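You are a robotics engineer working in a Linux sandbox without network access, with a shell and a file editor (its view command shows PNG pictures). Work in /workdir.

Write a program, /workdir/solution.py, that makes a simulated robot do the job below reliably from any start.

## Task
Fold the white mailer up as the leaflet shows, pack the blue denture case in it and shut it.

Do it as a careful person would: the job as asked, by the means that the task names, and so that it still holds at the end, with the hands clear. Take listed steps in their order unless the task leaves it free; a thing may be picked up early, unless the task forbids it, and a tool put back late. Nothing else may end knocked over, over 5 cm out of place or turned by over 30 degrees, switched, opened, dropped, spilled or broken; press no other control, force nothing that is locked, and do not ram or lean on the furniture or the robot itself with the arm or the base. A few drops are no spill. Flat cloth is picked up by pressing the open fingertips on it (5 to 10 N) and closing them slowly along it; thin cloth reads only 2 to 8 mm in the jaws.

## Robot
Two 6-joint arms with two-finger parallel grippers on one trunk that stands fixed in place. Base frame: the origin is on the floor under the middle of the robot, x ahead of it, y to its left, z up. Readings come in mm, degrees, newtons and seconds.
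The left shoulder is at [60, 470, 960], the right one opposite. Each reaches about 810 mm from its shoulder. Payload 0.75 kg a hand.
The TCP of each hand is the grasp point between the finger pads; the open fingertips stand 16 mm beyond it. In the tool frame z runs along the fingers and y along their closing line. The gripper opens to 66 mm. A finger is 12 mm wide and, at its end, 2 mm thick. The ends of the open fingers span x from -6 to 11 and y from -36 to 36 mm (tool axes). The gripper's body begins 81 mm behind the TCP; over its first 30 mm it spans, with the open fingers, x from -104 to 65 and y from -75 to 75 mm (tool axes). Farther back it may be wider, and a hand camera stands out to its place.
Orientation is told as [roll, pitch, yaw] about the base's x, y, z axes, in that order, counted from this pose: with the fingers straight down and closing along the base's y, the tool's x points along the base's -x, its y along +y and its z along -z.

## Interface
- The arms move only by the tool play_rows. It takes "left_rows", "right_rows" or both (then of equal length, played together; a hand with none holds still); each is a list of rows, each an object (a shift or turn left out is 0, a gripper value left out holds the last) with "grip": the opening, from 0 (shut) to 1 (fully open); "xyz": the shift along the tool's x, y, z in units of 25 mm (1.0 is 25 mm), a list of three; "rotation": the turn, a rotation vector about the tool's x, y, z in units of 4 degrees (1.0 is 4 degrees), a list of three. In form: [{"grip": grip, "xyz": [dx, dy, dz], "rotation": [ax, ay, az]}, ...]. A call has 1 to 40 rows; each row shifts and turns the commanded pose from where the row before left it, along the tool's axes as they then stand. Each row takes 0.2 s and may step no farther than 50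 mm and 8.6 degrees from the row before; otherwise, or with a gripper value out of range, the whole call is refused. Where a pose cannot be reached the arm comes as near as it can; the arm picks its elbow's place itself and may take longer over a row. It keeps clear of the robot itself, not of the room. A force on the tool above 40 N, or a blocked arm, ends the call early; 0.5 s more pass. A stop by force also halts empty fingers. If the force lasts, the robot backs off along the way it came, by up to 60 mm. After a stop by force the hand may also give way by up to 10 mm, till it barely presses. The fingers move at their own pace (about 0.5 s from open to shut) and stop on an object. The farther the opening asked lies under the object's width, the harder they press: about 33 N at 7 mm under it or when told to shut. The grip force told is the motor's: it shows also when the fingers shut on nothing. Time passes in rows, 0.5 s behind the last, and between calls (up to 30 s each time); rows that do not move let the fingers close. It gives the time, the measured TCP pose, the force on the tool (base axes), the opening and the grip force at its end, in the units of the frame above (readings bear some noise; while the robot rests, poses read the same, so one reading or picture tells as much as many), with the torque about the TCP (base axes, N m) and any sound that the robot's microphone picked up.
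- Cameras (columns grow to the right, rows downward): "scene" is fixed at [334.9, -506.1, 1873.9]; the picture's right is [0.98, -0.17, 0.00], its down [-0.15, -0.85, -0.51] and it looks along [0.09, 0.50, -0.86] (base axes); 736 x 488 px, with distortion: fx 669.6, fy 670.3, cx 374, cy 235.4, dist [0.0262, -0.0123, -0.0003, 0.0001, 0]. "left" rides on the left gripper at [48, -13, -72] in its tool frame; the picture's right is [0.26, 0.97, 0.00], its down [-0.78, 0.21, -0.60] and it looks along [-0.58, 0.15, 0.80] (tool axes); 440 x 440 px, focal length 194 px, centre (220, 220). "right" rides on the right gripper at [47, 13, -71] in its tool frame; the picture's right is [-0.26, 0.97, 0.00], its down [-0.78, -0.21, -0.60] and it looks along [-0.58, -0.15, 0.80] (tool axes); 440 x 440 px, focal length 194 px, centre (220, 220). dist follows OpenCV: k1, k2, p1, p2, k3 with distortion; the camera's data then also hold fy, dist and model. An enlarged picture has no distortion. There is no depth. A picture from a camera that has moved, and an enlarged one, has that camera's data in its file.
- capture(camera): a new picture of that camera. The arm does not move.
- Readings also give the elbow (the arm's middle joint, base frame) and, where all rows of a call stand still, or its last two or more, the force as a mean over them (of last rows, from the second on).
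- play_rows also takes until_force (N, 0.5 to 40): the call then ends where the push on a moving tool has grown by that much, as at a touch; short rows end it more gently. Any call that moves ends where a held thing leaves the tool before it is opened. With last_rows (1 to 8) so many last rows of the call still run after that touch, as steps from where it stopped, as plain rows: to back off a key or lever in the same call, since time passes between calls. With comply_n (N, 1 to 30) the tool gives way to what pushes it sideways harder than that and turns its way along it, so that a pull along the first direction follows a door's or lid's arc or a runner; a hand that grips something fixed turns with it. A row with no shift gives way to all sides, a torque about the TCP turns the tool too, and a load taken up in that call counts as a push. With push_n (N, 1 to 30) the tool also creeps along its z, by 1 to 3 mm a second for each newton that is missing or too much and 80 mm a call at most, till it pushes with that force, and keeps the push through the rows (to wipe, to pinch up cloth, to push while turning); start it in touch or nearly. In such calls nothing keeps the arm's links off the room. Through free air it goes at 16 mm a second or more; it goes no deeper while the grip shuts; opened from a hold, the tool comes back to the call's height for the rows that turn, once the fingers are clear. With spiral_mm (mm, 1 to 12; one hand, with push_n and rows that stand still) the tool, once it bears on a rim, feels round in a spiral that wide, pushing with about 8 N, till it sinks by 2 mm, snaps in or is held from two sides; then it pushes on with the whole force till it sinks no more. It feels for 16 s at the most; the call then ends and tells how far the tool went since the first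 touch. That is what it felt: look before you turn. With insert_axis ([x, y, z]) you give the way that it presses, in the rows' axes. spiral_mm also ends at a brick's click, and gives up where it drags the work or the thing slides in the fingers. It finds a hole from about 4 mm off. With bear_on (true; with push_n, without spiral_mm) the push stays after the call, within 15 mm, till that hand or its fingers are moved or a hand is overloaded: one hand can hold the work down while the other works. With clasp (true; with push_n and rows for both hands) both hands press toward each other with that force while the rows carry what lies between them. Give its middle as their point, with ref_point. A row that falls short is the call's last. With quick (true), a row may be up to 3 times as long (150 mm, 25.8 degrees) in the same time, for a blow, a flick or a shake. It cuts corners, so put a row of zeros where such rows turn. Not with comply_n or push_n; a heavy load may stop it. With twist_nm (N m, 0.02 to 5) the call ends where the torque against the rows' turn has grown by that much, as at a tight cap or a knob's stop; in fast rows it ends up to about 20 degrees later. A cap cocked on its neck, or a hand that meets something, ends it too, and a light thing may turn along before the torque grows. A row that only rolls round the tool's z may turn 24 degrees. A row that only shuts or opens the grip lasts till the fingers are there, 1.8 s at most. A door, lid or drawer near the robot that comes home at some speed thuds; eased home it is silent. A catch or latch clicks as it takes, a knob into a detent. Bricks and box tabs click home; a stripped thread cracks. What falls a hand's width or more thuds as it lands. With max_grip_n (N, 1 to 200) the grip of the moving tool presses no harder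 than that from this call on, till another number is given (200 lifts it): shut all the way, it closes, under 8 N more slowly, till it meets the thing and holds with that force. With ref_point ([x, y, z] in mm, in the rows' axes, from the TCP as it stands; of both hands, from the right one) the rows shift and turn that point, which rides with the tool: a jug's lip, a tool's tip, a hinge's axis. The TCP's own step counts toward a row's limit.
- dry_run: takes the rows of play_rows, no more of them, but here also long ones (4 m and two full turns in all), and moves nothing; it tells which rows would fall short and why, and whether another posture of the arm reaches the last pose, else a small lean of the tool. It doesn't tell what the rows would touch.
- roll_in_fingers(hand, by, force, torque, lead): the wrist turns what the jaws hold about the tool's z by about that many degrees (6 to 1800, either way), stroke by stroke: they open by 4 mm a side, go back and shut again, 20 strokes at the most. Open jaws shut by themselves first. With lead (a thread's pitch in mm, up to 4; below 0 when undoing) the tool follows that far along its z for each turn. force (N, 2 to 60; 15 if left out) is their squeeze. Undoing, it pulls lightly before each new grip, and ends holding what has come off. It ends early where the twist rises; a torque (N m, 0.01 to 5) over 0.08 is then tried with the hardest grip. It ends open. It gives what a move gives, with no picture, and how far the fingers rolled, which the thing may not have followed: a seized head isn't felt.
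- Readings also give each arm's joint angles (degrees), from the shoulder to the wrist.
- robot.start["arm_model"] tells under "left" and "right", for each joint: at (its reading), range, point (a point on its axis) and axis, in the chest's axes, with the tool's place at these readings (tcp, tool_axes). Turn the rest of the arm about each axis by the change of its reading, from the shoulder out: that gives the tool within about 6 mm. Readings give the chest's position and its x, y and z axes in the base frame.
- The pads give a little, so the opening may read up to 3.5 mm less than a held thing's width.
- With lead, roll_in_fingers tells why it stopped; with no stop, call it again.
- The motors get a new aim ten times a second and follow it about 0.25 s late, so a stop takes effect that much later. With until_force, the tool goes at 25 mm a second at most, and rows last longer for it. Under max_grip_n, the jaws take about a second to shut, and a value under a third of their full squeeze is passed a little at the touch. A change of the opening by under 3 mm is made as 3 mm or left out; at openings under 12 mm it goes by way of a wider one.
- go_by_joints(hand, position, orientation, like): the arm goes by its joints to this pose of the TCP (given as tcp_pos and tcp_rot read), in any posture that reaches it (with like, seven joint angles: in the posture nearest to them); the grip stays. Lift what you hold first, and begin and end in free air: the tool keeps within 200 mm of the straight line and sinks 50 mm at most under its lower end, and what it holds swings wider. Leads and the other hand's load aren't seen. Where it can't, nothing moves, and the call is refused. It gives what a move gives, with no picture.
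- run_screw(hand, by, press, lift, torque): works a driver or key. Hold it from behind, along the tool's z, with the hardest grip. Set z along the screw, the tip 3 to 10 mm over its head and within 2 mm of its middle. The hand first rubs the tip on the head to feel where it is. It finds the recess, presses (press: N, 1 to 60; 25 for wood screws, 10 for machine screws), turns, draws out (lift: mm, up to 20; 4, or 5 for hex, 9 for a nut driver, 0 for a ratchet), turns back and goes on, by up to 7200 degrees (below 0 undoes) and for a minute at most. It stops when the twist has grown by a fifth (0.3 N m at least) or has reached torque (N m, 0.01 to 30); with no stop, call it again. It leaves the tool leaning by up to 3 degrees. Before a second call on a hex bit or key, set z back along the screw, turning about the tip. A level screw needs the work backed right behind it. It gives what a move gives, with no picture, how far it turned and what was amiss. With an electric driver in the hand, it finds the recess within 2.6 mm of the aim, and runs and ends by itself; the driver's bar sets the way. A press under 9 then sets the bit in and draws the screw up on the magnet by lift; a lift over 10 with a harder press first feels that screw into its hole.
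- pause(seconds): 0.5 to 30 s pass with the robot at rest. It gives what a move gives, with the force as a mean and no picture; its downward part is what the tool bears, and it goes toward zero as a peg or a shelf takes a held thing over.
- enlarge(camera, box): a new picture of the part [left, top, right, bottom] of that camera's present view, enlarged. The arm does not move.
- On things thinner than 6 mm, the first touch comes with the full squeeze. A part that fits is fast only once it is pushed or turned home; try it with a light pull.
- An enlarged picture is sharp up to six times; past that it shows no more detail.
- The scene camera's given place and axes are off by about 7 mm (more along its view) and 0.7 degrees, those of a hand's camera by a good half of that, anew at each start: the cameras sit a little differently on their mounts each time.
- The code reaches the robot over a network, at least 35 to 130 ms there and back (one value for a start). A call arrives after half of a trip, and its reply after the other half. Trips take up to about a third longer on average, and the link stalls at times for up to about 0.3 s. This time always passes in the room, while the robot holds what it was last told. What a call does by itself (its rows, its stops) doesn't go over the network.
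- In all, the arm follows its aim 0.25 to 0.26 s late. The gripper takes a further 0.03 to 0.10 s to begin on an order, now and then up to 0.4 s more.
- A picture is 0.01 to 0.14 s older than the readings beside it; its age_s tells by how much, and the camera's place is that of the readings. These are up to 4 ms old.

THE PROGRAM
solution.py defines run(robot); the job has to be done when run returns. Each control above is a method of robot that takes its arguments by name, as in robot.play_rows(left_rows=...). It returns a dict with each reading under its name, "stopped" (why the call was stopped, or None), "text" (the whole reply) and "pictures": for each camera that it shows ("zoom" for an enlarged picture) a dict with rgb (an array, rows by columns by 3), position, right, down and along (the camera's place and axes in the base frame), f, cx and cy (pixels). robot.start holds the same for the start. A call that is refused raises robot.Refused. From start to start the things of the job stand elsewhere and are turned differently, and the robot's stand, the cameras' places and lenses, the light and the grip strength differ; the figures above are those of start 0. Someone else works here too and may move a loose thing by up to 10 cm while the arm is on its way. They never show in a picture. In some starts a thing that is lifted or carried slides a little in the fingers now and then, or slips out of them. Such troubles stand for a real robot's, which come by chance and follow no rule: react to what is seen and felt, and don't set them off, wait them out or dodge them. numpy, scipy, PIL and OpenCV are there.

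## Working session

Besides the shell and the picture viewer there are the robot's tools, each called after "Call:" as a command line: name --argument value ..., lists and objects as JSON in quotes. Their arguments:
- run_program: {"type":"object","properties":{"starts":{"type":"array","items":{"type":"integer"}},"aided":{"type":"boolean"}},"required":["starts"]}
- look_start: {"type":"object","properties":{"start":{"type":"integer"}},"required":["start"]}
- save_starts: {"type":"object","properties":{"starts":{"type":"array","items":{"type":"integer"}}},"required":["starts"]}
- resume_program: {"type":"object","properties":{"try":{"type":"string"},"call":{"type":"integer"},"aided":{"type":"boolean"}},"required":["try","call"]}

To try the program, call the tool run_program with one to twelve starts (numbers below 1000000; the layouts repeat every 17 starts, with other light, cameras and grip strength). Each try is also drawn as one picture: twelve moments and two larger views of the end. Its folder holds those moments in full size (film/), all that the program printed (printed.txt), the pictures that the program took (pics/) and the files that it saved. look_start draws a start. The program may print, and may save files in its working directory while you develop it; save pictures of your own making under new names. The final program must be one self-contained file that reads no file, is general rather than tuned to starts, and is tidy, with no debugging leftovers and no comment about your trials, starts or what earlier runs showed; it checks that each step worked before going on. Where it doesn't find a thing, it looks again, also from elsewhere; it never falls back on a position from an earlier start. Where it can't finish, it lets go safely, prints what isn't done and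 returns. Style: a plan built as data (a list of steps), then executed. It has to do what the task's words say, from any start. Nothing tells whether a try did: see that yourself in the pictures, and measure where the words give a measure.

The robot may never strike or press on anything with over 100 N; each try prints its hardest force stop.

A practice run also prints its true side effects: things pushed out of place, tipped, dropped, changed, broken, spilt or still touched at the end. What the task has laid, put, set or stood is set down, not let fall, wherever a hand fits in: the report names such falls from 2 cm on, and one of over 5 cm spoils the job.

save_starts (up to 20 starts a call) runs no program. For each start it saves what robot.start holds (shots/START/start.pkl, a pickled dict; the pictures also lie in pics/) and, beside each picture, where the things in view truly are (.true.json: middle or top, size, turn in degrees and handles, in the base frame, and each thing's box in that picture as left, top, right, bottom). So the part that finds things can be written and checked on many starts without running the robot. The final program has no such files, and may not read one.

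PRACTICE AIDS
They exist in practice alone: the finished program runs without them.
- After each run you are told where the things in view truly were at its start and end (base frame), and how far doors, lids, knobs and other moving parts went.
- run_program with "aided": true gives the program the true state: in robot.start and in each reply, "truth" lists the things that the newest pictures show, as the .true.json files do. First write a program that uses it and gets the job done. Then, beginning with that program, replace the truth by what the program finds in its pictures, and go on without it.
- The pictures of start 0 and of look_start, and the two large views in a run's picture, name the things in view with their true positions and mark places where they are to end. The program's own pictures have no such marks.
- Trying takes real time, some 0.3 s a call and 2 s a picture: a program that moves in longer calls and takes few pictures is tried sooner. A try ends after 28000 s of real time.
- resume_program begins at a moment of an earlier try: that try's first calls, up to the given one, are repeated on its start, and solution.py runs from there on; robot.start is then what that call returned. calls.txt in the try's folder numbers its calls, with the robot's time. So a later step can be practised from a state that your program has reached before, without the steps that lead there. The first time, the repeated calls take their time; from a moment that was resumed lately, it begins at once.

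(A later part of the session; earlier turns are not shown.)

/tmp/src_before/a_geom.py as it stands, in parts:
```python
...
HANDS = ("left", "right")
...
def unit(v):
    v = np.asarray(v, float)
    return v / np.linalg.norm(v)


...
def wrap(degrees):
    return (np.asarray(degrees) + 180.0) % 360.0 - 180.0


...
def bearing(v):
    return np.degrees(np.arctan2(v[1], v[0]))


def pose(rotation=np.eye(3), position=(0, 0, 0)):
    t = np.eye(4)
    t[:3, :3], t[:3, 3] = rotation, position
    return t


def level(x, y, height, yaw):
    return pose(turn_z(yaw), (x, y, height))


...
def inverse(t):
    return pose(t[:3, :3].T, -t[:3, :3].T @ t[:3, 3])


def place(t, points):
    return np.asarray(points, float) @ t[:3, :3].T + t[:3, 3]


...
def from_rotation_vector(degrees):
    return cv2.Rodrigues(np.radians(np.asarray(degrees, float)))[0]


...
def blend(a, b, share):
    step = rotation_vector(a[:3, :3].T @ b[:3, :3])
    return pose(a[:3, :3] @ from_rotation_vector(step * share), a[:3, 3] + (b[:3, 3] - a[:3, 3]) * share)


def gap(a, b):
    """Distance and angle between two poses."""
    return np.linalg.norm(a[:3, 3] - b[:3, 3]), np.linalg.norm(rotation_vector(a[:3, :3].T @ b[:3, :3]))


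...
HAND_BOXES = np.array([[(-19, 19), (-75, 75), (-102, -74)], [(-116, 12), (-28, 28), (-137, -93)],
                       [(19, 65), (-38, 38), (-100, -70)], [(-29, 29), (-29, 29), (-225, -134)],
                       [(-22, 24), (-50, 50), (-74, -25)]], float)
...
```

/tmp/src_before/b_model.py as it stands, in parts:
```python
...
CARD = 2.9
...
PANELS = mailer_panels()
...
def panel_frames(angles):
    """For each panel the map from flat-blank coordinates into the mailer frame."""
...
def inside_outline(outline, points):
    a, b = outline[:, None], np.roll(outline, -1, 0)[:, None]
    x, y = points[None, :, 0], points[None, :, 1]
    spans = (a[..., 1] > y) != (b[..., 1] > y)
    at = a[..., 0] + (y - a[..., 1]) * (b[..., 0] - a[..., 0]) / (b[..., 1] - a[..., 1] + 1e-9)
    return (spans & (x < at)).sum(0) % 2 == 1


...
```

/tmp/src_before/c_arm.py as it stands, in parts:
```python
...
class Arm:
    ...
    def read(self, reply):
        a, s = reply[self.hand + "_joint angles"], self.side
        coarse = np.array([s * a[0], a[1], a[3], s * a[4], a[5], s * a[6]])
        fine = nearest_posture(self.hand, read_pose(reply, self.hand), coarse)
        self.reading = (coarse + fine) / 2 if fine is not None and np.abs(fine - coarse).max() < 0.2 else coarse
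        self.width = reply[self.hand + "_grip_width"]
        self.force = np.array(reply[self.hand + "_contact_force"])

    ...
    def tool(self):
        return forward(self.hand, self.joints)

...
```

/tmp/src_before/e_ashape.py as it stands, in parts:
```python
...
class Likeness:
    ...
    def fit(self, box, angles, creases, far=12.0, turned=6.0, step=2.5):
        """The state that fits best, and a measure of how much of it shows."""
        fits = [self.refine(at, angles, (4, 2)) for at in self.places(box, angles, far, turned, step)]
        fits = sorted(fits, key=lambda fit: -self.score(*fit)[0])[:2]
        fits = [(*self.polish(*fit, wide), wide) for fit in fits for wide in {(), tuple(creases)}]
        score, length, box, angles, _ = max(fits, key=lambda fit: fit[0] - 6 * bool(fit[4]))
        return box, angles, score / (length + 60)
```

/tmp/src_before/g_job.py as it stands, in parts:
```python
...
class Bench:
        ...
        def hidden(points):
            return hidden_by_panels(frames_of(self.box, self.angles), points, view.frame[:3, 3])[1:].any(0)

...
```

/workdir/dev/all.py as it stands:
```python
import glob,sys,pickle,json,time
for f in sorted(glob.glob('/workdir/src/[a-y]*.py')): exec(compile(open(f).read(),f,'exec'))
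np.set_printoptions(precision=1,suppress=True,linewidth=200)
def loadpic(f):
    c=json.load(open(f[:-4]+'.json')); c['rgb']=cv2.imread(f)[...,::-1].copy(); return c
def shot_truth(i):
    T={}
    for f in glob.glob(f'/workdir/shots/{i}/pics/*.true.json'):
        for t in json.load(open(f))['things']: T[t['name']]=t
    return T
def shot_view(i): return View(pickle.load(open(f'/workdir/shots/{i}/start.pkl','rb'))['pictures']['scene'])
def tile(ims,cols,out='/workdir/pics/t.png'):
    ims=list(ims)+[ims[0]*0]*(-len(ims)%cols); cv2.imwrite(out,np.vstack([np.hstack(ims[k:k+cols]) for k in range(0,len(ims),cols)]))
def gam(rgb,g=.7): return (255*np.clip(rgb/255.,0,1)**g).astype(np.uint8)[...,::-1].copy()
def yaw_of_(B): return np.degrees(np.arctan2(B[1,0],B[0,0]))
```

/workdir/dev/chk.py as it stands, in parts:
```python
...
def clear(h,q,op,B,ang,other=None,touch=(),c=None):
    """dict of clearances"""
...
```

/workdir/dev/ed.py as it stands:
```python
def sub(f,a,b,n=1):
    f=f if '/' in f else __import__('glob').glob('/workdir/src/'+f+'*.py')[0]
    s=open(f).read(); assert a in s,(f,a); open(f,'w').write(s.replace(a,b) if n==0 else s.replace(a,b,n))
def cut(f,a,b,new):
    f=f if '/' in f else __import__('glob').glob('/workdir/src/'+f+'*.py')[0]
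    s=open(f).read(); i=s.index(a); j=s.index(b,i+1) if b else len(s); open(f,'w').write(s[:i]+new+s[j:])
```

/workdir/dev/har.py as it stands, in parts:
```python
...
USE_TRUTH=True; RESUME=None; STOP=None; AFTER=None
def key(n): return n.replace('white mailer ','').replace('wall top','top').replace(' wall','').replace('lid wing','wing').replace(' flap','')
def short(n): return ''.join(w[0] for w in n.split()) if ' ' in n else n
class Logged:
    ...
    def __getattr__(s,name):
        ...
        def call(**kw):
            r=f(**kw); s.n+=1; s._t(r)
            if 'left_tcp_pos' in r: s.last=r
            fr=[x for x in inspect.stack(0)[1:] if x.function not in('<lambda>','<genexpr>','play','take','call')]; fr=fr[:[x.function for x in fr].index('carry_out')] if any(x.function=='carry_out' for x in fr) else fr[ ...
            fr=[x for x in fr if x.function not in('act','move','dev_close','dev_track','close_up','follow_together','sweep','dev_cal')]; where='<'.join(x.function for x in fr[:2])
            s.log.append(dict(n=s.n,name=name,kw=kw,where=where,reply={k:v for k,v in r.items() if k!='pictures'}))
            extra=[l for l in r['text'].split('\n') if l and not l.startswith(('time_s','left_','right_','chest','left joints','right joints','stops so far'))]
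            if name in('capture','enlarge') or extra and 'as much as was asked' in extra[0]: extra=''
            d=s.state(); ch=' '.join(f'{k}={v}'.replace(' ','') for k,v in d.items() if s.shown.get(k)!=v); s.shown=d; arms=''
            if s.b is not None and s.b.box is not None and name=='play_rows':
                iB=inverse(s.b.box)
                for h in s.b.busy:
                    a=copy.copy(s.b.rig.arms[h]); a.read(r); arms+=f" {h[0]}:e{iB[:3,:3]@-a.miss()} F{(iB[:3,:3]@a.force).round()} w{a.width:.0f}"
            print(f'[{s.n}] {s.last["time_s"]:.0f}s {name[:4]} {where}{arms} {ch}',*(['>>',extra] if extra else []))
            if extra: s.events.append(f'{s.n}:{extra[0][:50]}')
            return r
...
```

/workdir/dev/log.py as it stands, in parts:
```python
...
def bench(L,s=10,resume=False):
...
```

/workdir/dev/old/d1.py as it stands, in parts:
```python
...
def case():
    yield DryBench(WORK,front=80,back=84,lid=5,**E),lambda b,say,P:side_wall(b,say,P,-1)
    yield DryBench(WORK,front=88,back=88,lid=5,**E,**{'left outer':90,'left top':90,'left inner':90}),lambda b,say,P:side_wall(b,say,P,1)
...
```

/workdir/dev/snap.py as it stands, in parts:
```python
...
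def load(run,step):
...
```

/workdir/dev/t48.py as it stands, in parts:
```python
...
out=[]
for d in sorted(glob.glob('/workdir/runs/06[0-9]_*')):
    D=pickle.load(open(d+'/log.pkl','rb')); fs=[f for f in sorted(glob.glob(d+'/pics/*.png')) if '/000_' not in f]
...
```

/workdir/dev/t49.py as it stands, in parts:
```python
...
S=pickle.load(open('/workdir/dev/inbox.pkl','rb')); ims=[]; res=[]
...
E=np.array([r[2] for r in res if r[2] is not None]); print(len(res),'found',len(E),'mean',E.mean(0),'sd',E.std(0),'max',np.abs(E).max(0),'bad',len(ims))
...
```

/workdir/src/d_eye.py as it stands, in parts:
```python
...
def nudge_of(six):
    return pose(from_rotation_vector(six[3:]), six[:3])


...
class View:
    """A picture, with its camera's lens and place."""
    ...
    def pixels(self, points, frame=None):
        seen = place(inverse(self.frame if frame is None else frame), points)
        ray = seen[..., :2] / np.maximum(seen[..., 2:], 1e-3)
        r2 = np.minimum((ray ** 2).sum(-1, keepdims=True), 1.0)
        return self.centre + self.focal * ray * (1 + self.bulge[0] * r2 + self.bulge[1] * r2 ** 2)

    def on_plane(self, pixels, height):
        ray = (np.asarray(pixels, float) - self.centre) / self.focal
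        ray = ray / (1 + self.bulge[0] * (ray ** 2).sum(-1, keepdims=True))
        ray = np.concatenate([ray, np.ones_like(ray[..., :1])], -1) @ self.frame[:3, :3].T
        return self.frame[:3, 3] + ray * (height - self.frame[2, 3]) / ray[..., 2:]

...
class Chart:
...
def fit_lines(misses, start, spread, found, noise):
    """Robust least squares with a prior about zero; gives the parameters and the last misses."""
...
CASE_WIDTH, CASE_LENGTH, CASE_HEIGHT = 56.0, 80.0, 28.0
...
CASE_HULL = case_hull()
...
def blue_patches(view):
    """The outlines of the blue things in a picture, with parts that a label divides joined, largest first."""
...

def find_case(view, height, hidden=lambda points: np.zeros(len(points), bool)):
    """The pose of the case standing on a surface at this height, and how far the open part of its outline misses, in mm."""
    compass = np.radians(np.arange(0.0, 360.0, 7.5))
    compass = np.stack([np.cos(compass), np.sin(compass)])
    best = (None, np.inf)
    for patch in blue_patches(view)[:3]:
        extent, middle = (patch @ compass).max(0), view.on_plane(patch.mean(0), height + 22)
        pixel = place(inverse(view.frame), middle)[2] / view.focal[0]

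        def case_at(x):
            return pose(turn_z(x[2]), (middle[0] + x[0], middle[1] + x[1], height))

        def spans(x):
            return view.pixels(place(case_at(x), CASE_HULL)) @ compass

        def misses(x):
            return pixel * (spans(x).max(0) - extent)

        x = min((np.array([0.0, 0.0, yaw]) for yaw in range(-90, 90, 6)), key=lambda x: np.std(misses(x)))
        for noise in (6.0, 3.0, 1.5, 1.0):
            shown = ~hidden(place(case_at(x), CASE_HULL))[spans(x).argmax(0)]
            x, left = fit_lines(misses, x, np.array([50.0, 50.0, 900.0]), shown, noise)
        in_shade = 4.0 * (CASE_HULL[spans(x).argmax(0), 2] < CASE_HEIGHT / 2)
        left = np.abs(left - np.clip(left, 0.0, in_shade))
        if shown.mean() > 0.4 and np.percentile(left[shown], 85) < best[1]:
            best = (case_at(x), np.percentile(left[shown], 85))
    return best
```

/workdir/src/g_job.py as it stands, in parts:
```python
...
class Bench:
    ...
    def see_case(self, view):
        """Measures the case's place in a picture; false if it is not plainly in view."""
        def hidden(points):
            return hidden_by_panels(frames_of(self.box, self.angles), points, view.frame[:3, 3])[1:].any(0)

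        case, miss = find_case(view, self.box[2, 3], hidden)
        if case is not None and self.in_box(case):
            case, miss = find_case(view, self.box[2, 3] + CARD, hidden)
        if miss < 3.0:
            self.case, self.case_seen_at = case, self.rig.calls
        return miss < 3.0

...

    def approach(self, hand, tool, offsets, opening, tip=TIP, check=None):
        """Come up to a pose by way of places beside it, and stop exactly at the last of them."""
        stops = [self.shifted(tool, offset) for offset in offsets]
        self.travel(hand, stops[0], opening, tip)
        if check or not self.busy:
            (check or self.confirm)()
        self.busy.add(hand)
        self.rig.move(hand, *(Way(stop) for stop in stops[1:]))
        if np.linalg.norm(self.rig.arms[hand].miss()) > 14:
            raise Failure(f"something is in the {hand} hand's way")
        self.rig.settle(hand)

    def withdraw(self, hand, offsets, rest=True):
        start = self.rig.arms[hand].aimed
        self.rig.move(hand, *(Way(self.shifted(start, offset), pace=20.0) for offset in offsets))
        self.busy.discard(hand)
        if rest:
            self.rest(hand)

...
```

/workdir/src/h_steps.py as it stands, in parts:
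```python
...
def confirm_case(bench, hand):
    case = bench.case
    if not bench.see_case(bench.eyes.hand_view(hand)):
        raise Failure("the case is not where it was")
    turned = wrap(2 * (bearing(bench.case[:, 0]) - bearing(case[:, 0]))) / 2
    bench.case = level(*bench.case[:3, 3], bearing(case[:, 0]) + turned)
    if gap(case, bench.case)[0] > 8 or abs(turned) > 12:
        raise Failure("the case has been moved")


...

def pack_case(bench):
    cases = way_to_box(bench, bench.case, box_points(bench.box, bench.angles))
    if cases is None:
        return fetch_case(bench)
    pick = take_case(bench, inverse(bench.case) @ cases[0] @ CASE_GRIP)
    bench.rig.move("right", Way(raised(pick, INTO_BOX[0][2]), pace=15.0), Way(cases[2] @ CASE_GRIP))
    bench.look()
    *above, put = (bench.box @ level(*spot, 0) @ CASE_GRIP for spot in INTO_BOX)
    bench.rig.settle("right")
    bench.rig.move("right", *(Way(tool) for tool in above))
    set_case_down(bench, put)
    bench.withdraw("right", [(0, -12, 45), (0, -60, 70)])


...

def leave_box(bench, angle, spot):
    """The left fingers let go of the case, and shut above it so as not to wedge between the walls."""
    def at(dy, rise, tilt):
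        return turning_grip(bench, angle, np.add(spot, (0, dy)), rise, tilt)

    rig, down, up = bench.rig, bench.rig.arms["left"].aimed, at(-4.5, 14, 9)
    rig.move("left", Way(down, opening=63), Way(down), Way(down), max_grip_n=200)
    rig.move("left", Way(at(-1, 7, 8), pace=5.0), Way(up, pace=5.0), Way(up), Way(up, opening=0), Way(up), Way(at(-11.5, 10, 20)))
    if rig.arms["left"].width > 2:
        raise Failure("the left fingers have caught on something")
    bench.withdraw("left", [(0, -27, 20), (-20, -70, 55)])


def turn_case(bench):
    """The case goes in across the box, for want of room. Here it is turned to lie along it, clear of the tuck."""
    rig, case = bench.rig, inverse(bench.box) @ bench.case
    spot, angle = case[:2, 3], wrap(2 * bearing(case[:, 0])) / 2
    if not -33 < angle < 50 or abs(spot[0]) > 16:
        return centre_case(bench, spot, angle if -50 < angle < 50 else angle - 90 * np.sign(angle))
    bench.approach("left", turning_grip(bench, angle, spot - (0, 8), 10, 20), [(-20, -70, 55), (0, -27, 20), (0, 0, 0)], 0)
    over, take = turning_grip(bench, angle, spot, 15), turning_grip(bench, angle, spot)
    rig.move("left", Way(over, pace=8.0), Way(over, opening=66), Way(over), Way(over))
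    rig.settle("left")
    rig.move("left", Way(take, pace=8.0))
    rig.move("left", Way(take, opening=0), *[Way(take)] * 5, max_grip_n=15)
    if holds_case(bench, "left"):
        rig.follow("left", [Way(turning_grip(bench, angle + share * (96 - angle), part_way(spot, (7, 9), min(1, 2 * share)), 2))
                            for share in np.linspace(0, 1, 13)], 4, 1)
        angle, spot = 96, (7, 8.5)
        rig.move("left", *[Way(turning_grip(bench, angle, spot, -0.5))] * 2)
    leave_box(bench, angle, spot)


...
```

```bash
cd /workdir && cat dev/t49.py; cat > dev/t52.py <<'P'
# hand views of the case with truth: collected once, then scored
exec(open('/workdir/dev/snap.py').read())
import os
if len(sys.argv)>1:
  out=[]
  for d in sorted(sum((glob.glob('/workdir/runs/'+a+'*') for a in sys.argv[1:]),[])):
    D=pickle.load(open(d+'/log.pkl','rb')); run=d.split('/')[-1]
    if 6 not in D['snaps']: continue
    fs=[f for f in sorted(glob.glob(d+'/pics/*.png')) if '/000_' not in f]; k=0; case=None
    for e in D['log']:
        for t in e['reply'].get('truth',[]):
            if t['name']=='blue denture case': case=t
        if e['name'] in('capture','enlarge'):
            f=fs[k]; k+=1; cam=e['kw']['camera']
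            if cam in HANDS and 'confirm_case' in e['where']:
                step=max(s for s,(n,_) in D['snaps'].items() if n<e['n']); b=load(run,step)
                a=copy.copy(b.rig.arms[cam]); a.read(last)
                out.append((run,e['n'],f,a.tool@b.eyes.mounts[cam],b.S['G']@level(*case['centre'][:2],740,case['yaw']),b.box[2,3]))
        if 'left_joint angles' in e['reply']: last=e['reply']
  pickle.dump(out,open('/workdir/dev/handcase.pkl','wb'))
R=[]
for run,n,f,frame,T,h in pickle.load(open('/workdir/dev/handcase.pkl','rb')):
    v=View(loadpic(f)); v.frame=frame; c,m=find_case(v,h); E=inverse(T)@c; ray=T[:3,3]+(0,0,20)-frame[:3,3]
    R.append((m,np.linalg.norm(E[:2,3]),abs(wrap(2*bearing(E[:,0]))/2),np.degrees(np.arcsin(-unit(ray)[2]))))
R=np.array(R)
for name,s in(('slanted',R[:,3]<65),('above',R[:,3]>=65)): print(name,s.sum(),'median',np.median(R[s,:3],0),'90%',np.percentile(R[s,:3],90,0),'max',R[s,:3].max(0))
P
OMP_NUM_THREADS=1 python3 dev/t52.py 066 062 061; OMP_NUM_THREADS=1 python3 dev/t48.py; OMP_NUM_THREADS=1 python3 dev/t49.py | tail -12
```

```text
exec(open('/workdir/dev/snap.py').read())
S=pickle.load(open('/workdir/dev/inbox.pkl','rb')); ims=[]; res=[]
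for s in S:
    v=View(loadpic(s['file'])); v.frame=s['frame']; b=Bench.__new__(Bench); b.box,b.angles,b.case=s['box'],s['angles'],None; b.rig=Rig.__new__(Rig); b.rig.calls=0
    ok=b.see_case(v); true=b.box@s['rel']
    err=None if not ok else np.r_[place(inverse(b.box),b.case[:3,3])[:2]-s['rel'][:2,3],wrap(2*(bearing(b.case[:,0])-bearing(true[:,0])))/2]
    res.append((s['run'],s['n'],err))
    if not ok or np.abs(err).max()>4:
        im=gam(v.rgb)
        for p in v.pixels(place(true,CASE_HULL[48:])): cv2.circle(im,tuple(int(x) for x in p),1,(0,255,0),-1)
        if ok:
            for p in v.pixels(place(b.case,CASE_HULL[72:])): cv2.circle(im,tuple(int(x) for x in p),1,(0,0,255),-1)
        c=v.pixels(true[:3,3]+20*UP).astype(int); im=cv2.copyMakeBorder(im,200,200,200,200,0)[c[1]+80:c[1]+320,c[0]+75:c[0]+325].copy()
        cv2.putText(im,f"{s['run'][1:3]}/{s['run'][9:]} {s['n']} {err if ok else 'X'}",(2,12),0,.4,(0,0,255)); ims.append(im)
E=np.array([r[2] for r in res if r[2] is not None]); print(len(res),'found',len(E),'mean',E.mean(0),'sd',E.std(0),'max',np.abs(E).max(0),'bad',len(ims))
if ims: tile(ims[::max(1,len(ims)//18)][:18],6)
slanted 46 median [ 3.1  4.4 18.2] 90% [12.2 11.9 81. ] max [13.7 15.9 88. ]
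above 27 median [0.3 1.5 0.5] 90% [0.5 2.3 1. ] max [1.1 2.8 1.1]
/workdir/runs/063_start23 mismatch 24 23
/workdir/runs/064_start24 mismatch 40 39
120 found 102 mean [-0.9  0.5  0.9] sd [1.5 0.8 2.4] max [4.9 2.7 6.2] bad 40Traceback (most recent call last):
  File "/workdir/dev/t48.py", line 6, in <module>
    D=pickle.load(open(d+'/log.pkl','rb')); fs=[f for f in sorted(glob.glob(d+'/pics/*.png')) if '/000_' not in f]
                  ~~~~^^^^^^^^^^^^^^^^^^^
FileNotFoundError: [Errno 2] No such file or directory: '/workdir/runs/065_start15/log.pkl'
```

```bash
cd /workdir && grep -n "def fit_lines" -A22 src/*.py | cut -d- -f3- ; sed -i "s#glob.glob('/workdir/runs/06\[0-9\]_\*')#glob.glob('/workdir/runs/06[0126-9]_*')#" dev/t48.py; OMP_NUM_THREADS=1 python3 dev/t48.py; python3 - <<'P'
exec(open('dev/ed.py').read())
sub('d',"""        x = min((np.array([0.0, 0.0, yaw]) for yaw in range(-90, 90, 6)), key=lambda x: np.std(misses(x)))
""","""        def misshapen(x):
            left = misses(x)
            return np.std(left - left @ compass.T @ compass * 2 / len(left))

        x = min((np.array([0.0, 0.0, yaw]) for yaw in range(-90, 90, 6)), key=misshapen)
""")
sub('d',"return pixel * (spans(x).max(0) - extent)","return pixel * (spans(x).max(0) - extent - BIAS)")
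sub('d',"def find_case(","import os; BIAS=float(os.environ.get('BIAS',0))\ndef find_case(")
P
for b in -0.5 0 0.3; do BIAS=$b OMP_NUM_THREADS=1 python3 dev/t52.py;  BIAS=$b OMP_NUM_THREADS=1 python3 dev/t49.py | tail -1; done
```

```text
src/d_eye.py:117:def fit_lines(misses, start, spread, found, noise):
    """Robust least squares with a prior about zero; gives the parameters and the last misses."""
    x = start
    base = misses(x)
    slopes = np.stack([(misses(x + 0.01 * step) - base) / 0.01 for step in np.diag(spread)], 1)
    for _ in range(4):
        weight = found / (1 + (base / noise) ** 2) ** 2 / (4 * noise) ** 2
        normal = slopes.T @ (slopes * weight[:, None]) + np.eye(len(x))
        step = np.linalg.solve(normal, -slopes.T @ (weight * base) - x / spread)
        x, base = x + step * spread, base + slopes @ step
    return x, base


def fit_blank(view, blank_at, spread, reaches):
    """Fits the parameters of the flat blank's pose to its bright outline; gives them, the number of
    outline points that agree and the number in view."""
    x, spread = np.zeros(len(spread)), np.asarray(spread, float)
    for reach in reaches:
        blank = blank_at(x)
        outward = RIM_OUT @ blank[:3, :3].T
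        pixels, normals = edge_normals(view, place(blank, RIM), np.cross(blank[:3, 2], outward), outward)
        offsets = np.arange(-reach - 1, reach + 5.01, 0.5)
        grey = sample(view.grey, pixels[:, None] + offsets[:, None] * normals[:, None])
140
slanted 46 median [0.6 2.  1.2] 90% [1.  3.3 2. ] max [ 9.2  7.2 67.9]
above 27 median [0.5 1.7 0.5] 90% [1.1 2.4 0.9] max [1.2 2.9 1. ]
140 found 101 mean [-0.6  0.4  0.6] sd [1.3 1.  3.2] max [5.2 3.  7.8] bad 65
slanted 46 median [0.7 1.9 0.9] 90% [1.6 3.3 1.6] max [ 9.   7.2 68.1]
above 27 median [0.3 1.5 0.5] 90% [0.5 2.3 1. ] max [1.1 2.8 1.1]
140 found 121 mean [-1.   0.5  0.7] sd [1.4 0.8 2.4] max [4.9 2.7 6.2] bad 47
slanted 46 median [0.9 1.8 0.8] 90% [1.9 3.4 1.5] max [ 8.9  7.2 68.2]
above 27 median [0.5 1.5 0.5] 90% [0.8 2.4 0.9] max [1.8 2.9 1. ]
140 found 132 mean [-1.2  0.5  0.6] sd [1.6 0.9 1.9] max [4.7 3.5 5.4] bad 35
```

```bash
cd /workdir && for b in 0.5 0.8; do BIAS=$b OMP_NUM_THREADS=1 python3 dev/t52.py;  BIAS=$b OMP_NUM_THREADS=1 python3 dev/t49.py | tail -1; done; cp src/d_eye.py /tmp/d_new.py; cp /tmp/src_before/d_eye.py src/d_eye.py; OMP_NUM_THREADS=1 python3 dev/t52.py; OMP_NUM_THREADS=1 python3 dev/t49.py | tail -1; cp /tmp/d_new.py src/d_eye.py; cat >> dev/t52.py <<'P'
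if os.environ.get('SHOW'):
    ims=[]; S=pickle.load(open('/workdir/dev/handcase.pkl','rb'))
    for i in np.argsort(-R[:,0])[:6]:
        run,n,f,frame,T,h=S[i]; v=View(loadpic(f)); v.frame=frame; c,m=find_case(v,h); print(run,n,R[i])
        px=v.pixels(place(T,CASE_HULL)); m0=np.maximum(px.mean(0).astype(int)-80,0); im=gam(v.rgb); p=blue_patches(v)[0]; im[p[::3,1],p[::3,0]]=(255,255,255); im=cv2.resize(im[m0[1]:m0[1]+160,m0[0]:m0[0]+160],(400,400),interpolation=cv2.INTER_CUBIC)
        for at,col in((T,(0,255,0)),(c,(0,0,255))):
            for p in (v.pixels(place(at,CASE_HULL))-m0+.5)*2.5: cv2.circle(im,tuple(int(x) for x in p),1,col,-1)
        ims.append(im)
    tile(ims,3)
P
SHOW=1 BIAS=0.4 OMP_NUM_THREADS=1 python3 dev/t52.py
```

```text
slanted 46 median [1.1 1.9 0.7] 90% [2.1 3.5 1.4] max [ 8.8  7.2 68.3]
above 27 median [0.8 1.6 0.5] 90% [1.2 2.5 1.1] max [2.2 2.9 1.5]
140 found 136 mean [-1.3  0.5  0.6] sd [1.5 0.9 1.7] max [4.5 3.1 4.9] bad 24
slanted 46 median [1.5 2.  0.7] 90% [2.5 3.8 1.5] max [ 8.8  7.2 68.4]
above 27 median [1.4 1.4 0.7] 90% [1.8 2.6 1.3] max [2.7 3.  2.1]
140 found 138 mean [-1.3  0.5  0.6] sd [1.4 0.9 1.4] max [4.6 2.5 4.2] bad 10
slanted 46 median [1.6 2.4 1.2] 90% [3.8 4.7 5.4] max [4.5 5.7 5.9]
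above 27 median [0.5 1.5 0.6] 90% [0.8 2.4 1. ] max [1.6 2.8 1.1]
140 found 138 mean [-0.7  0.4  0.6] sd [1.1 0.8 1.9] max [4.8 2.5 5.3] bad 16
slanted 46 median [1.  1.8 0.7] 90% [2.  3.4 1.4] max [ 8.9  7.2 68.3]
above 27 median [0.6 1.6 0.5] 90% [1.  2.4 1. ] max [2.  2.9 1.2]
066_start35 447 [ 8.9  7.2 68.3 53.3]
066_start39 556 [ 2.3  2.3  0.6 38.6]
066_start39 565 [ 2.2  2.2  0.6 38.3]
066_start39 574 [ 2.1  2.   0.9 38.2]
066_start39 583 [ 2.1  1.8  0.6 38.5]
062_start22 556 [ 2.   0.8  0.5 86.1]
```

View /workdir/pics/t.png

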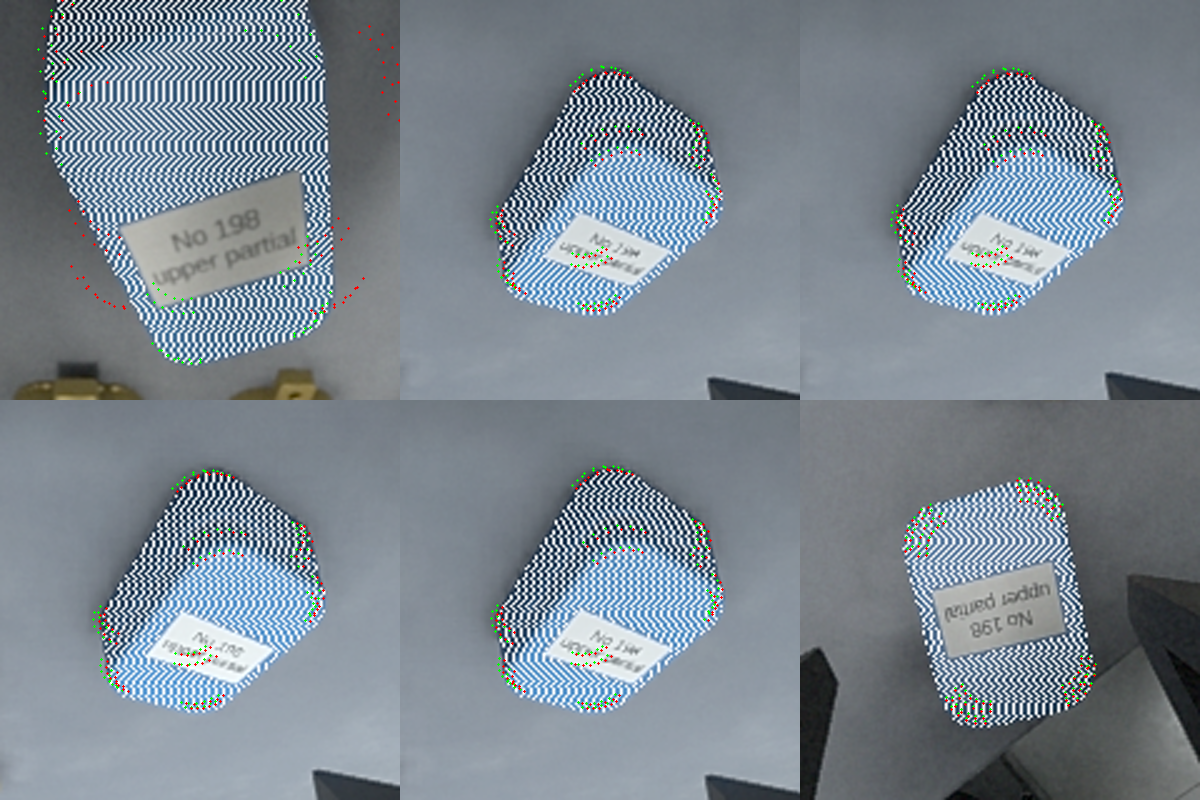

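```bash
cd /workdir && python3 - <<'P'
exec(open('dev/ed.py').read())
cut('d','import os; BIAS',None,'''import os; BIAS=float(os.environ.get('BIAS',0)); SH=float(os.environ.get('SH',0))
def fit_case(view, patch, height, hidden, yaw):
    """Fits the case's outline to a patch, beginning at a heading. The foot of the case tends to be lost in shade."""
    compass = np.radians(np.arange(0.0, 360.0, 7.5))
    compass = np.stack([np.cos(compass), np.sin(compass)])
    extent, middle = (patch @ compass).max(0), view.on_plane(patch.mean(0), height + 22)
    pixel = place(inverse(view.frame), middle)[2] / view.focal[0]

    def case_at(x):
        return level(middle[0] + x[0], middle[1] + x[1], height, x[2])

    def spans(x):
        return view.pixels(place(case_at(x), CASE_HULL)) @ compass

    x = np.array([0.0, 0.0, yaw])
    for noise in (12.0, 6.0, 3.0, 1.5, 1.0):
        outermost = CASE_HULL[spans(x).argmax(0)]
        shown, foot = ~hidden(place(case_at(x), outermost)), outermost[:, 2] < CASE_HEIGHT / 2
        x, left = fit_lines(lambda x: pixel * (spans(x).max(0) - extent - BIAS) - SH * foot, x, np.array([50.0, 50.0, 900.0]), shown, noise)
    left = np.abs(left - np.clip(left, -1.0 * foot, 3.0 * foot))
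    return case_at(x), np.percentile(left[shown], 85) if shown.mean() > 0.4 else np.inf


def find_case(view, height, hidden=lambda points: np.zeros(len(points), bool)):
    """The pose of the case standing on a surface at this height, and how far the open part of its outline misses, in mm."""
    fits = [fit_case(view, patch, height, hidden, yaw) for patch in blue_patches(view)[:3] for yaw in (-75, -45, -15, 15, 45, 75)]
    return min([(None, np.inf)] + fits, key=lambda fit: fit[1])
''')
P
tail -c 300 src/d_eye.py | head -2 >/dev/null; run(){ BIAS=$1 SH=$2 OMP_NUM_THREADS=1 python3 dev/t52.py;  BIAS=$1 SH=$2 OMP_NUM_THREADS=1 python3 dev/t49.py | tail -1; }; time (run 0.2 1 > /tmp/o1 & run 0.3 1.8 > /tmp/o2; wait); cat /tmp/o1 /tmp/o2; grep -n "def hidden_by_panels" -A16 src/*.py | cut -d- -f3-
```

```text
slanted 46 median [1.1 2.1 0.4] 90% [2.1 3.8 1.4] max [2.5 6.4 2.1]
above 27 median [0.4 1.6 0.5] 90% [0.7 2.4 0.9] max [1.5 2.8 1. ]
140 found 139 mean [-0.7  0.2  0.4] sd [1.  0.7 1.2] max [3.4 2.2 3.7] bad 1
slanted 46 median [1.7 2.8 0.4] 90% [2.6 4.9 1.2] max [2.9 7.3 2.3]
above 27 median [0.5 1.5 0.5] 90% [0.8 2.4 0.9] max [1.7 2.9 1. ]
140 found 139 mean [-0.5  0.2  0.2] sd [0.8 0.8 0.8] max [2.3 2.4 2.2] bad 1
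src/e_ashape.py:62:def hidden_by_panels(frames, points, eye):
    """For each panel and each point, whether the panel stands between the point and the eye."""
    local = (points - frames[:, None, :3, 3]) @ frames[:, :3, :3]
    ray = (eye - frames[:, None, :3, 3]) @ frames[:, :3, :3] - local
    share = (CARD / 2 - local[..., 2]) / (ray[..., 2] + 1e-9)
    cells = np.clip(local[..., :2] + share[..., None] * ray[..., :2] + (200.5, 110.5), 0, (400, 370)).astype(int)
    return (share > 0.001) & (PANEL_MAP[cells[..., 0], cells[..., 1]] == np.arange(len(frames))[:, None])


class Outlook:
    """The edges of the mailer that a camera would see, were it to stand so."""

    def __init__(self, view, box, angles, edges=EDGES):
        frames, eye = frames_of(box, angles), view.frame[:3, 3]
        panel, face = edges[:, 0].astype(int), edges[:, 5]
        eyes = ((eye - frames[:, None, :3, 3]) @ frames[:, :3, :3])[:, 0]
        facing, bend = np.sign(eyes[:, 2] - CARD / 2), np.array([angles.get(name, 0.0) for name in NAMES])[panel]
real	0m13.596s
user	0m26.576s
sys	0m0.352s
```

```bash
cd /workdir && python3 - <<'P'
exec(open('dev/ed.py').read())
sub('d',"import os; BIAS=float(os.environ.get('BIAS',0)); SH=float(os.environ.get('SH',0))\n","")
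sub('d','''def fit_case(view, patch, height, hidden, yaw):
    """Fits the case's outline to a patch, beginning at a heading. The foot of the case tends to be lost in shade."""''','''def fit_case(view, patch, height, hidden, shade, yaw):
    """Fits the case's outline to a patch, beginning at a heading; so many millimetres of its foot are lost in shade."""''')
sub('d','''        x, left = fit_lines(lambda x: pixel * (spans(x).max(0) - extent - BIAS) - SH * foot, x, np.array([50.0, 50.0, 900.0]), shown, noise)''',
'''        x, left = fit_lines(lambda x: pixel * (spans(x).max(0) - extent - 0.25) - shade * foot,
                            x, np.array([50.0, 50.0, 900.0]), shown, noise)''')
sub('d',"np.clip(left, -1.0 * foot, 3.0 * foot)","np.clip(left, -1.5 * foot, 3.0 * foot)")
sub('d',"hidden=lambda points: np.zeros(len(points), bool)):","hidden=lambda points: np.zeros(len(points), bool), shade=0.0):")
sub('d',"fits = [fit_case(view, patch, height, hidden, yaw) for patch in blue_patches(view)[:3] for yaw in (-75, -45, -15, 15, 45, 75)]","fits = [fit_case(view, patch, height, hidden, shade, yaw) for patch in blue_patches(view)[:3] for yaw in range(-75, 90, 30)]")
sub('g',"find_case(view, self.box[2, 3] + CARD, hidden)","find_case(view, self.box[2, 3] + CARD, hidden, 1.8)")
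sub('g',"""        if miss < 3.0:
            self.case, self.case_seen_at = case, self.rig.calls
        return miss < 3.0""","""        if miss < 3.5:
            self.case, self.case_seen_at = case, self.rig.calls
        return miss < 3.5""")
sub('g',"if gap(case, bench.case)[0] > 8 or abs(turned) > 12:","if gap(case, bench.case)[0] > 10 or abs(turned) > 12:")
P
OMP_NUM_THREADS=1 python3 dev/t52.py; OMP_NUM_THREADS=1 python3 dev/t49.py | tail -1; cat > dev/t53.py <<'P'
exec(open('/workdir/dev/all.py').read())
for i in range(17):
    v=shot_view(i); T=shot_truth(i); c,m=find_case(v,740.); t=T.get('blue denture case')
    print(i,None if c is None else (round(m,1),(c[:2,3]-t['centre'][:2]).round() if t else '?',round(float(wrap(2*(yaw_of_(c)-t['yaw']))/2)) if t else '?'),end=' | ')
P
OMP_NUM_THREADS=1 python3 dev/t53.py
```

```text
slanted 46 median [0.8 1.8 0.8] 90% [1.8 3.  1.5] max [2.1 5.4 2.3]
above 27 median [0.4 1.6 0.5] 90% [0.7 2.4 0.9] max [1.6 2.9 1. ]
140 found 139 mean [-0.5  0.2  0.2] sd [0.8 0.8 0.9] max [2.3 2.4 2.3] bad 1
0 (np.float64(0.4), array([10., -8.]), 2) | 1 (np.float64(0.4), array([-9., -3.]), 0) | 2 (np.float64(0.6), array([ 3., -7.]), 1) | 3 (np.float64(0.6), array([-3., 10.]), 2) | 4 (np.float64(0.3), array([ -8., -20.]), 0) | 5 (np.float64(0.4), array([-6., -7.]), 1) | 6 (np.float64(0.5), array([10.,  6.]), 1) | 7 (np.float64(0.5), array([-2., 18.]), 0) | 8 (np.float64(0.3), array([ 5., -6.]), 0) | 9 (np.float64(0.4), array([7., 9.]), -1) | 10 (np.float64(0.6), array([-22.,   8.]), 0) | 11 (np.float64(0.1), array([ 2., -2.]), 0) | 12 (np.float64(0.3), array([ 3., -7.]), 0) | 13 (np.float64(0.6), array([9., 8.]), 1) | 14 (np.float64(0.9), array([ -0., -12.]), 2) | 15 (np.float64(0.5), array([-2.,  6.]), 0) | 16 (np.float64(20.5), array([19.,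 13.]), 29) | Traceback (most recent call last):
  File "<stdin>", line 18, in <module>
  File "<string>", line 3, in sub
AssertionError: ('/workdir/src/g_job.py', 'if gap(case, bench.case)[0] > 8 or abs(turned) > 12:')
```

```bash
cd /workdir && python3 - <<'P'
exec(open('dev/ed.py').read())
sub('h',"if gap(case, bench.case)[0] > 8 or abs(turned) > 12:","if gap(case, bench.case)[0] > 10 or abs(turned) > 12:")
P
cat > dev/clear.py <<'P'
def _surf():
    out={}
    for n,(p,_,_,o) in PANELS.items():
        g=np.stack(np.meshgrid(np.arange(o[:,0].min(),o[:,0].max(),5.),np.arange(o[:,1].min(),o[:,1].max(),5.)),-1).reshape(-1,2); g=g[inside_outline(o,g)]
        e=np.vstack([np.linspace(a,b,int(np.linalg.norm(b-a)/1.5)+2) for a,b in zip(o,np.roll(o,-1,0))]); g=np.vstack([g,e]); out[n]=np.c_[g,np.full(len(g),CARD/2)]
    return out
SURF=_surf()
def cloud(box,angles):
    F=panel_frames(angles); return np.vstack([place(box@F[n],SURF[n]) for n in SURF]),np.concatenate([[n]*len(SURF[n]) for n in SURF])
def finger_dist(tool,P,o):
    L=place(inverse(tool),P); d=16-L[:,2]; x=L[:,0]; y=np.abs(L[:,1])
    c=np.stack([-d,d-68,(-2-.397*d-x)/1.076,(x-9.5-.287*d)/1.04,np.maximum((o/2+.096*d-y)/1.005,(y-o/2-np.minimum(2+.445*d,25))/1.09)],1)
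    return np.where(c.max(1)>0,np.linalg.norm(np.maximum(c,0),axis=1),c.max(1))-1.4
def body_dist(tool,P):
    L=place(inverse(tool),P)[:,None]; B=HAND_BOXES
    return np.linalg.norm(np.maximum(np.maximum(B[...,0]-L,L-B[...,1]),0),axis=2).min(1)-1.4
def clear_of(tool,P,N,o):
    s=np.linalg.norm(P-tool[:3,3],axis=1)<230; P,N=P[s],N[s]
    if not len(P): return (99,'-'),(99,'-')
    f,b=finger_dist(tool,P,o),body_dist(tool,P); return (f.min(),N[f.argmin()]),(b.min(),N[b.argmin()])
P
cat > dev/t54.py <<'P'
exec(open('/workdir/dev/snap.py').read()); exec(open('/workdir/dev/clear.py').read())
def key(n): return n.replace('white mailer ','').replace('wall top','top').replace(' wall','').replace('lid wing','wing').replace(' flap','')
R={}
for d in sorted(sum((glob.glob('/workdir/runs/'+a+'*') for a in sys.argv[1:]),[])):
    D=pickle.load(open(d+'/log.pkl','rb')); run=d.split('/')[-1]
    if 6 not in D['snaps']: continue
    b=load(run,6); G=b.S['G']; T={}; last=None; starts=sorted((n,s) for s,(n,_) in D['snaps'].items()); seen={}
    for e in D['log']:
        r=e['reply']; step=max(s for n,s in starts if n<e['n'])
        if step>=6 and e['name']=='play_rows' and e['where'].split('<')[0] in('approach','withdraw','travel','rest','leave_box','turn_case','pack_case') and not r['stopped']:
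            for h in HANDS:
                rows=e['kw'].get(h+'_rows')
                if not rows: continue
                a=copy.copy(b.rig.arms[h]); a.read(last); o=a.width; t0=a.tool; a.read(r); path=[t0]
                for row in rows: path.append(path[-1]@pose(from_rotation_vector(4*np.array(row.get('rotation',[0,0,0]))),25*np.array(row['xyz'])))
                if e['where'].startswith('withdraw'):
                    fix=a.tool@inverse(path[-1]); path=[fix@p for p in path]; path[0]=t0
                m=T['white mailer']
                if m['tilt']>2: continue
                ang={k:t['now'] for k,t in T.items() if 'now' in t}; P,N=cloud(G@level(*m['centre'][:2],740,m['yaw']),ang); res=[]
                for k,(p,q) in enumerate(zip(path,path[1:])):
                    if 'grip' in rows[k]: o=max(o,66*rows[k]['grip']) if e['where'].startswith(('travel','rest')) else 66*rows[k]['grip']
                    for s in(.34,.67,1): res.append((*clear_of(blend(p,q,s),P,N,o),k+s))
                if e['where'].startswith('withdraw'): res=res[len(res)//3:]
                i=seen[(step,e['where'],h)]=seen.get((step,e['where'],h),0)+1
                f=min(res,key=lambda x:x[0][0]); bd=min(res,key=lambda x:x[1][0])
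                R.setdefault((step,e['where'],h[0],i),[]).append((f[0][0],f[0][1],f[2],len(rows),bd[1][0],bd[1][1],run[1:3]+'/'+run[9:]))
        for t in r.get('truth',[]): T[key(t['name'])]=t
        if 'left_joint angles' in r: last=r
for k,v in sorted(R.items()):
    f=np.array([x[0] for x in v]); bd=np.array([x[4] for x in v]); w=v[f.argmin()]; wb=v[bd.argmin()]
    if f.min()<3 and np.median(f)<12 or bd.min()<4: print(*k,f'n{len(v)} finger min {f.min():.1f} med {np.median(f):.1f} {w[1]} row {w[2]:.1f}/{w[3]} {w[6]} | body min {bd.min():.0f} med {np.median(bd):.0f} {wb[5]}')
P
OMP_NUM_THREADS=1 python3 dev/t54.py 066 062_start1 062_start22 062_start27 062_start29 062_start3
```

```text
6 approach<fold_front r 1 n13 finger min -5.8 med -1.9 front row 6.0/6 66/39 | body min -1 med -1 front
7 withdraw<unpress r 1 n13 finger min 9.3 med 14.1 front row 3.0/8 66/35 | body min -1 med -1 front
8 approach<fold_back l 1 n13 finger min -3.0 med 7.5 left wing row 8.0/8 62/19 | body min -1 med -1 left wing
8 approach<press r 1 n13 finger min -0.6 med 4.9 right inner row 4.0/4 62/18 | body min 21 med 26 right front ear
9 approach<grip r 1 n13 finger min -0.1 med 7.6 front row 4.0/4 62/18 | body min 12 med 16 front
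10 approach<fold_ear l 1 n13 finger min -5.4 med -1.1 left back ear row 6.0/6 62/19 | body min 7 med 14 left wing
10 approach<fold_ear l 2 n13 finger min -4.3 med 4.4 left front ear row 4.0/4 66/45 | body min 20 med 24 left front ear
11 approach<fold_ear r 1 n13 finger min -5.4 med 1.2 right back ear row 6.0/6 66/36 | body min 1 med 17 right wing
11 approach<fold_ear r 2 n13 finger min -1.3 med 2.2 right front ear row 4.0/4 62/27 | body min 23 med 27 right front ear
11 approach<grip l 1 n13 finger min 2.3 med 8.4 front row 4.0/4 66/45 | body min 12 med 15 front
12 approach<nudge_back l 1 n13 finger min 0.7 med 8.6 left wing row 4.0/4 62/29 | body min -1 med -1 left wing
12 withdraw<pinch_side l 1 n13 finger min -2.1 med -0.7 left outer row 2.3/4 66/41 | body min 16 med 18 left wing
13 approach<grip l 1 n13 finger min 0.4 med 8.0 front row 4.0/4 66/45 | body min 18 med 22 left outer
13 approach<press_top r 1 n13 finger min 2.9 med 5.6 right inner row 2.0/2 62/18 | body min 16 med 18 right wing
13 withdraw<leave_top r 1 n13 finger min -2.1 med 2.5 right top row 2.3/6 66/35 | body min 5 med 8 right wing
13 withdraw<pinch_side r 1 n13 finger min -0.8 med 3.3 right top row 2.3/4 66/35 | body min 13 med 16 right wing
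14 withdraw<leave_top r 1 n13 finger min -3.1 med 2.0 right inner row 2.3/6 62/18 | body min 5 med 10 right wing
15 pack_case r 2 n12 finger min -5.7 med 18.6 front row 10.0/10 62/18 | body min -1 med 16 front
16 approach<on_case l 1 n4 finger min 4.9 med 13.2 left top row 6.0/6 62/19 | body min 3 med 7 left outer
16 approach<turn_case l 1 n12 finger min -0.9 med 4.4 front row 5.0/5 66/36 | body min -1 med 4 front
16 approach<turn_case l 2 n1 finger min 7.8 med 7.8 front row 5.0/5 62/18 | body min -1 med -1 front
16 leave_box<turn_case l 1 n4 finger min -3.8 med -2.8 front row 0.3/3 66/41 | body min -1 med -1 front
16 leave_box<turn_case l 2 n4 finger min -0.8 med 0.2 front row 0.3/9 66/45 | body min -1 med -1 tuck
16 turn_case l 1 n11 finger min 4.8 med 8.6 front row 0.3/7 66/45 | body min 2 med 7 tuck
16 turn_case l 2 n11 finger min -0.2 med 3.6 floor row 2.0/2 66/45 | body min 8 med 12 front
16 turn_case l 4 n11 finger min -8.7 med -6.9 front row 1.3/2 62/18 | body min -1 med -1 front
16 turn_case l 5 n7 finger min -4.8 med -4.2 front row 1.0/3 62/18 | body min -1 med -1 front
16 turn_case l 6 n7 finger min -0.6 med 0.6 front row 0.3/9 62/33 | body min -1 med -1 tuck
16 turn_case l 7 n1 finger min -4.7 med -4.7 lid row 3.3/6 62/18 | body min -1 med -1 front
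16 turn_case l 8 n1 finger min -6.7 med -6.7 front row 2.0/2 62/18 | body min -1 med -1 front
16 turn_case l 9 n1 finger min 21.7 med 21.7 front row 0.3/6 62/18 | body min -1 med -1 lid
16 turn_case l 10 n1 finger min -8.7 med -8.7 front row 1.0/2 62/18 | body min -1 med -1 front
16 turn_case l 11 n1 finger min -2.7 med -2.7 front row 2.0/3 62/18 | body min -1 med -1 front
16 turn_case l 12 n1 finger min 0.5 med 0.5 front row 0.3/9 62/18 | body min -1 med -1 tuck
17 approach<fold_wing l 1 n11 finger min -0.8 med 3.7 left wing row 4.0/4 66/36 | body min 0 med 8 left wing
17 approach<grip r 1 n7 finger min 2.3 med 5.9 front row 4.0/4 62/22 | body min 13 med 15 front
18 approach<fold_wing r 1 n11 finger min -7.3 med 2.3 right wing row 4.0/4 66/36 | body min -1 med 10 right wing
18 approach<on_case l 1 n11 finger min 8.5 med 13.7 left wing row 6.0/6 62/27 | body min 2 med 8 left wing
19 approach<hold_side r 1 n11 finger min 2.8 med 7.7 right outer row 3.0/3 62/29 | body min 12 med 17 right wing
19 approach<shut_lid l 2 n1 finger min -1.6 med -1.6 front row 2.0/2 66/35 | body min 32 med 32 front
```

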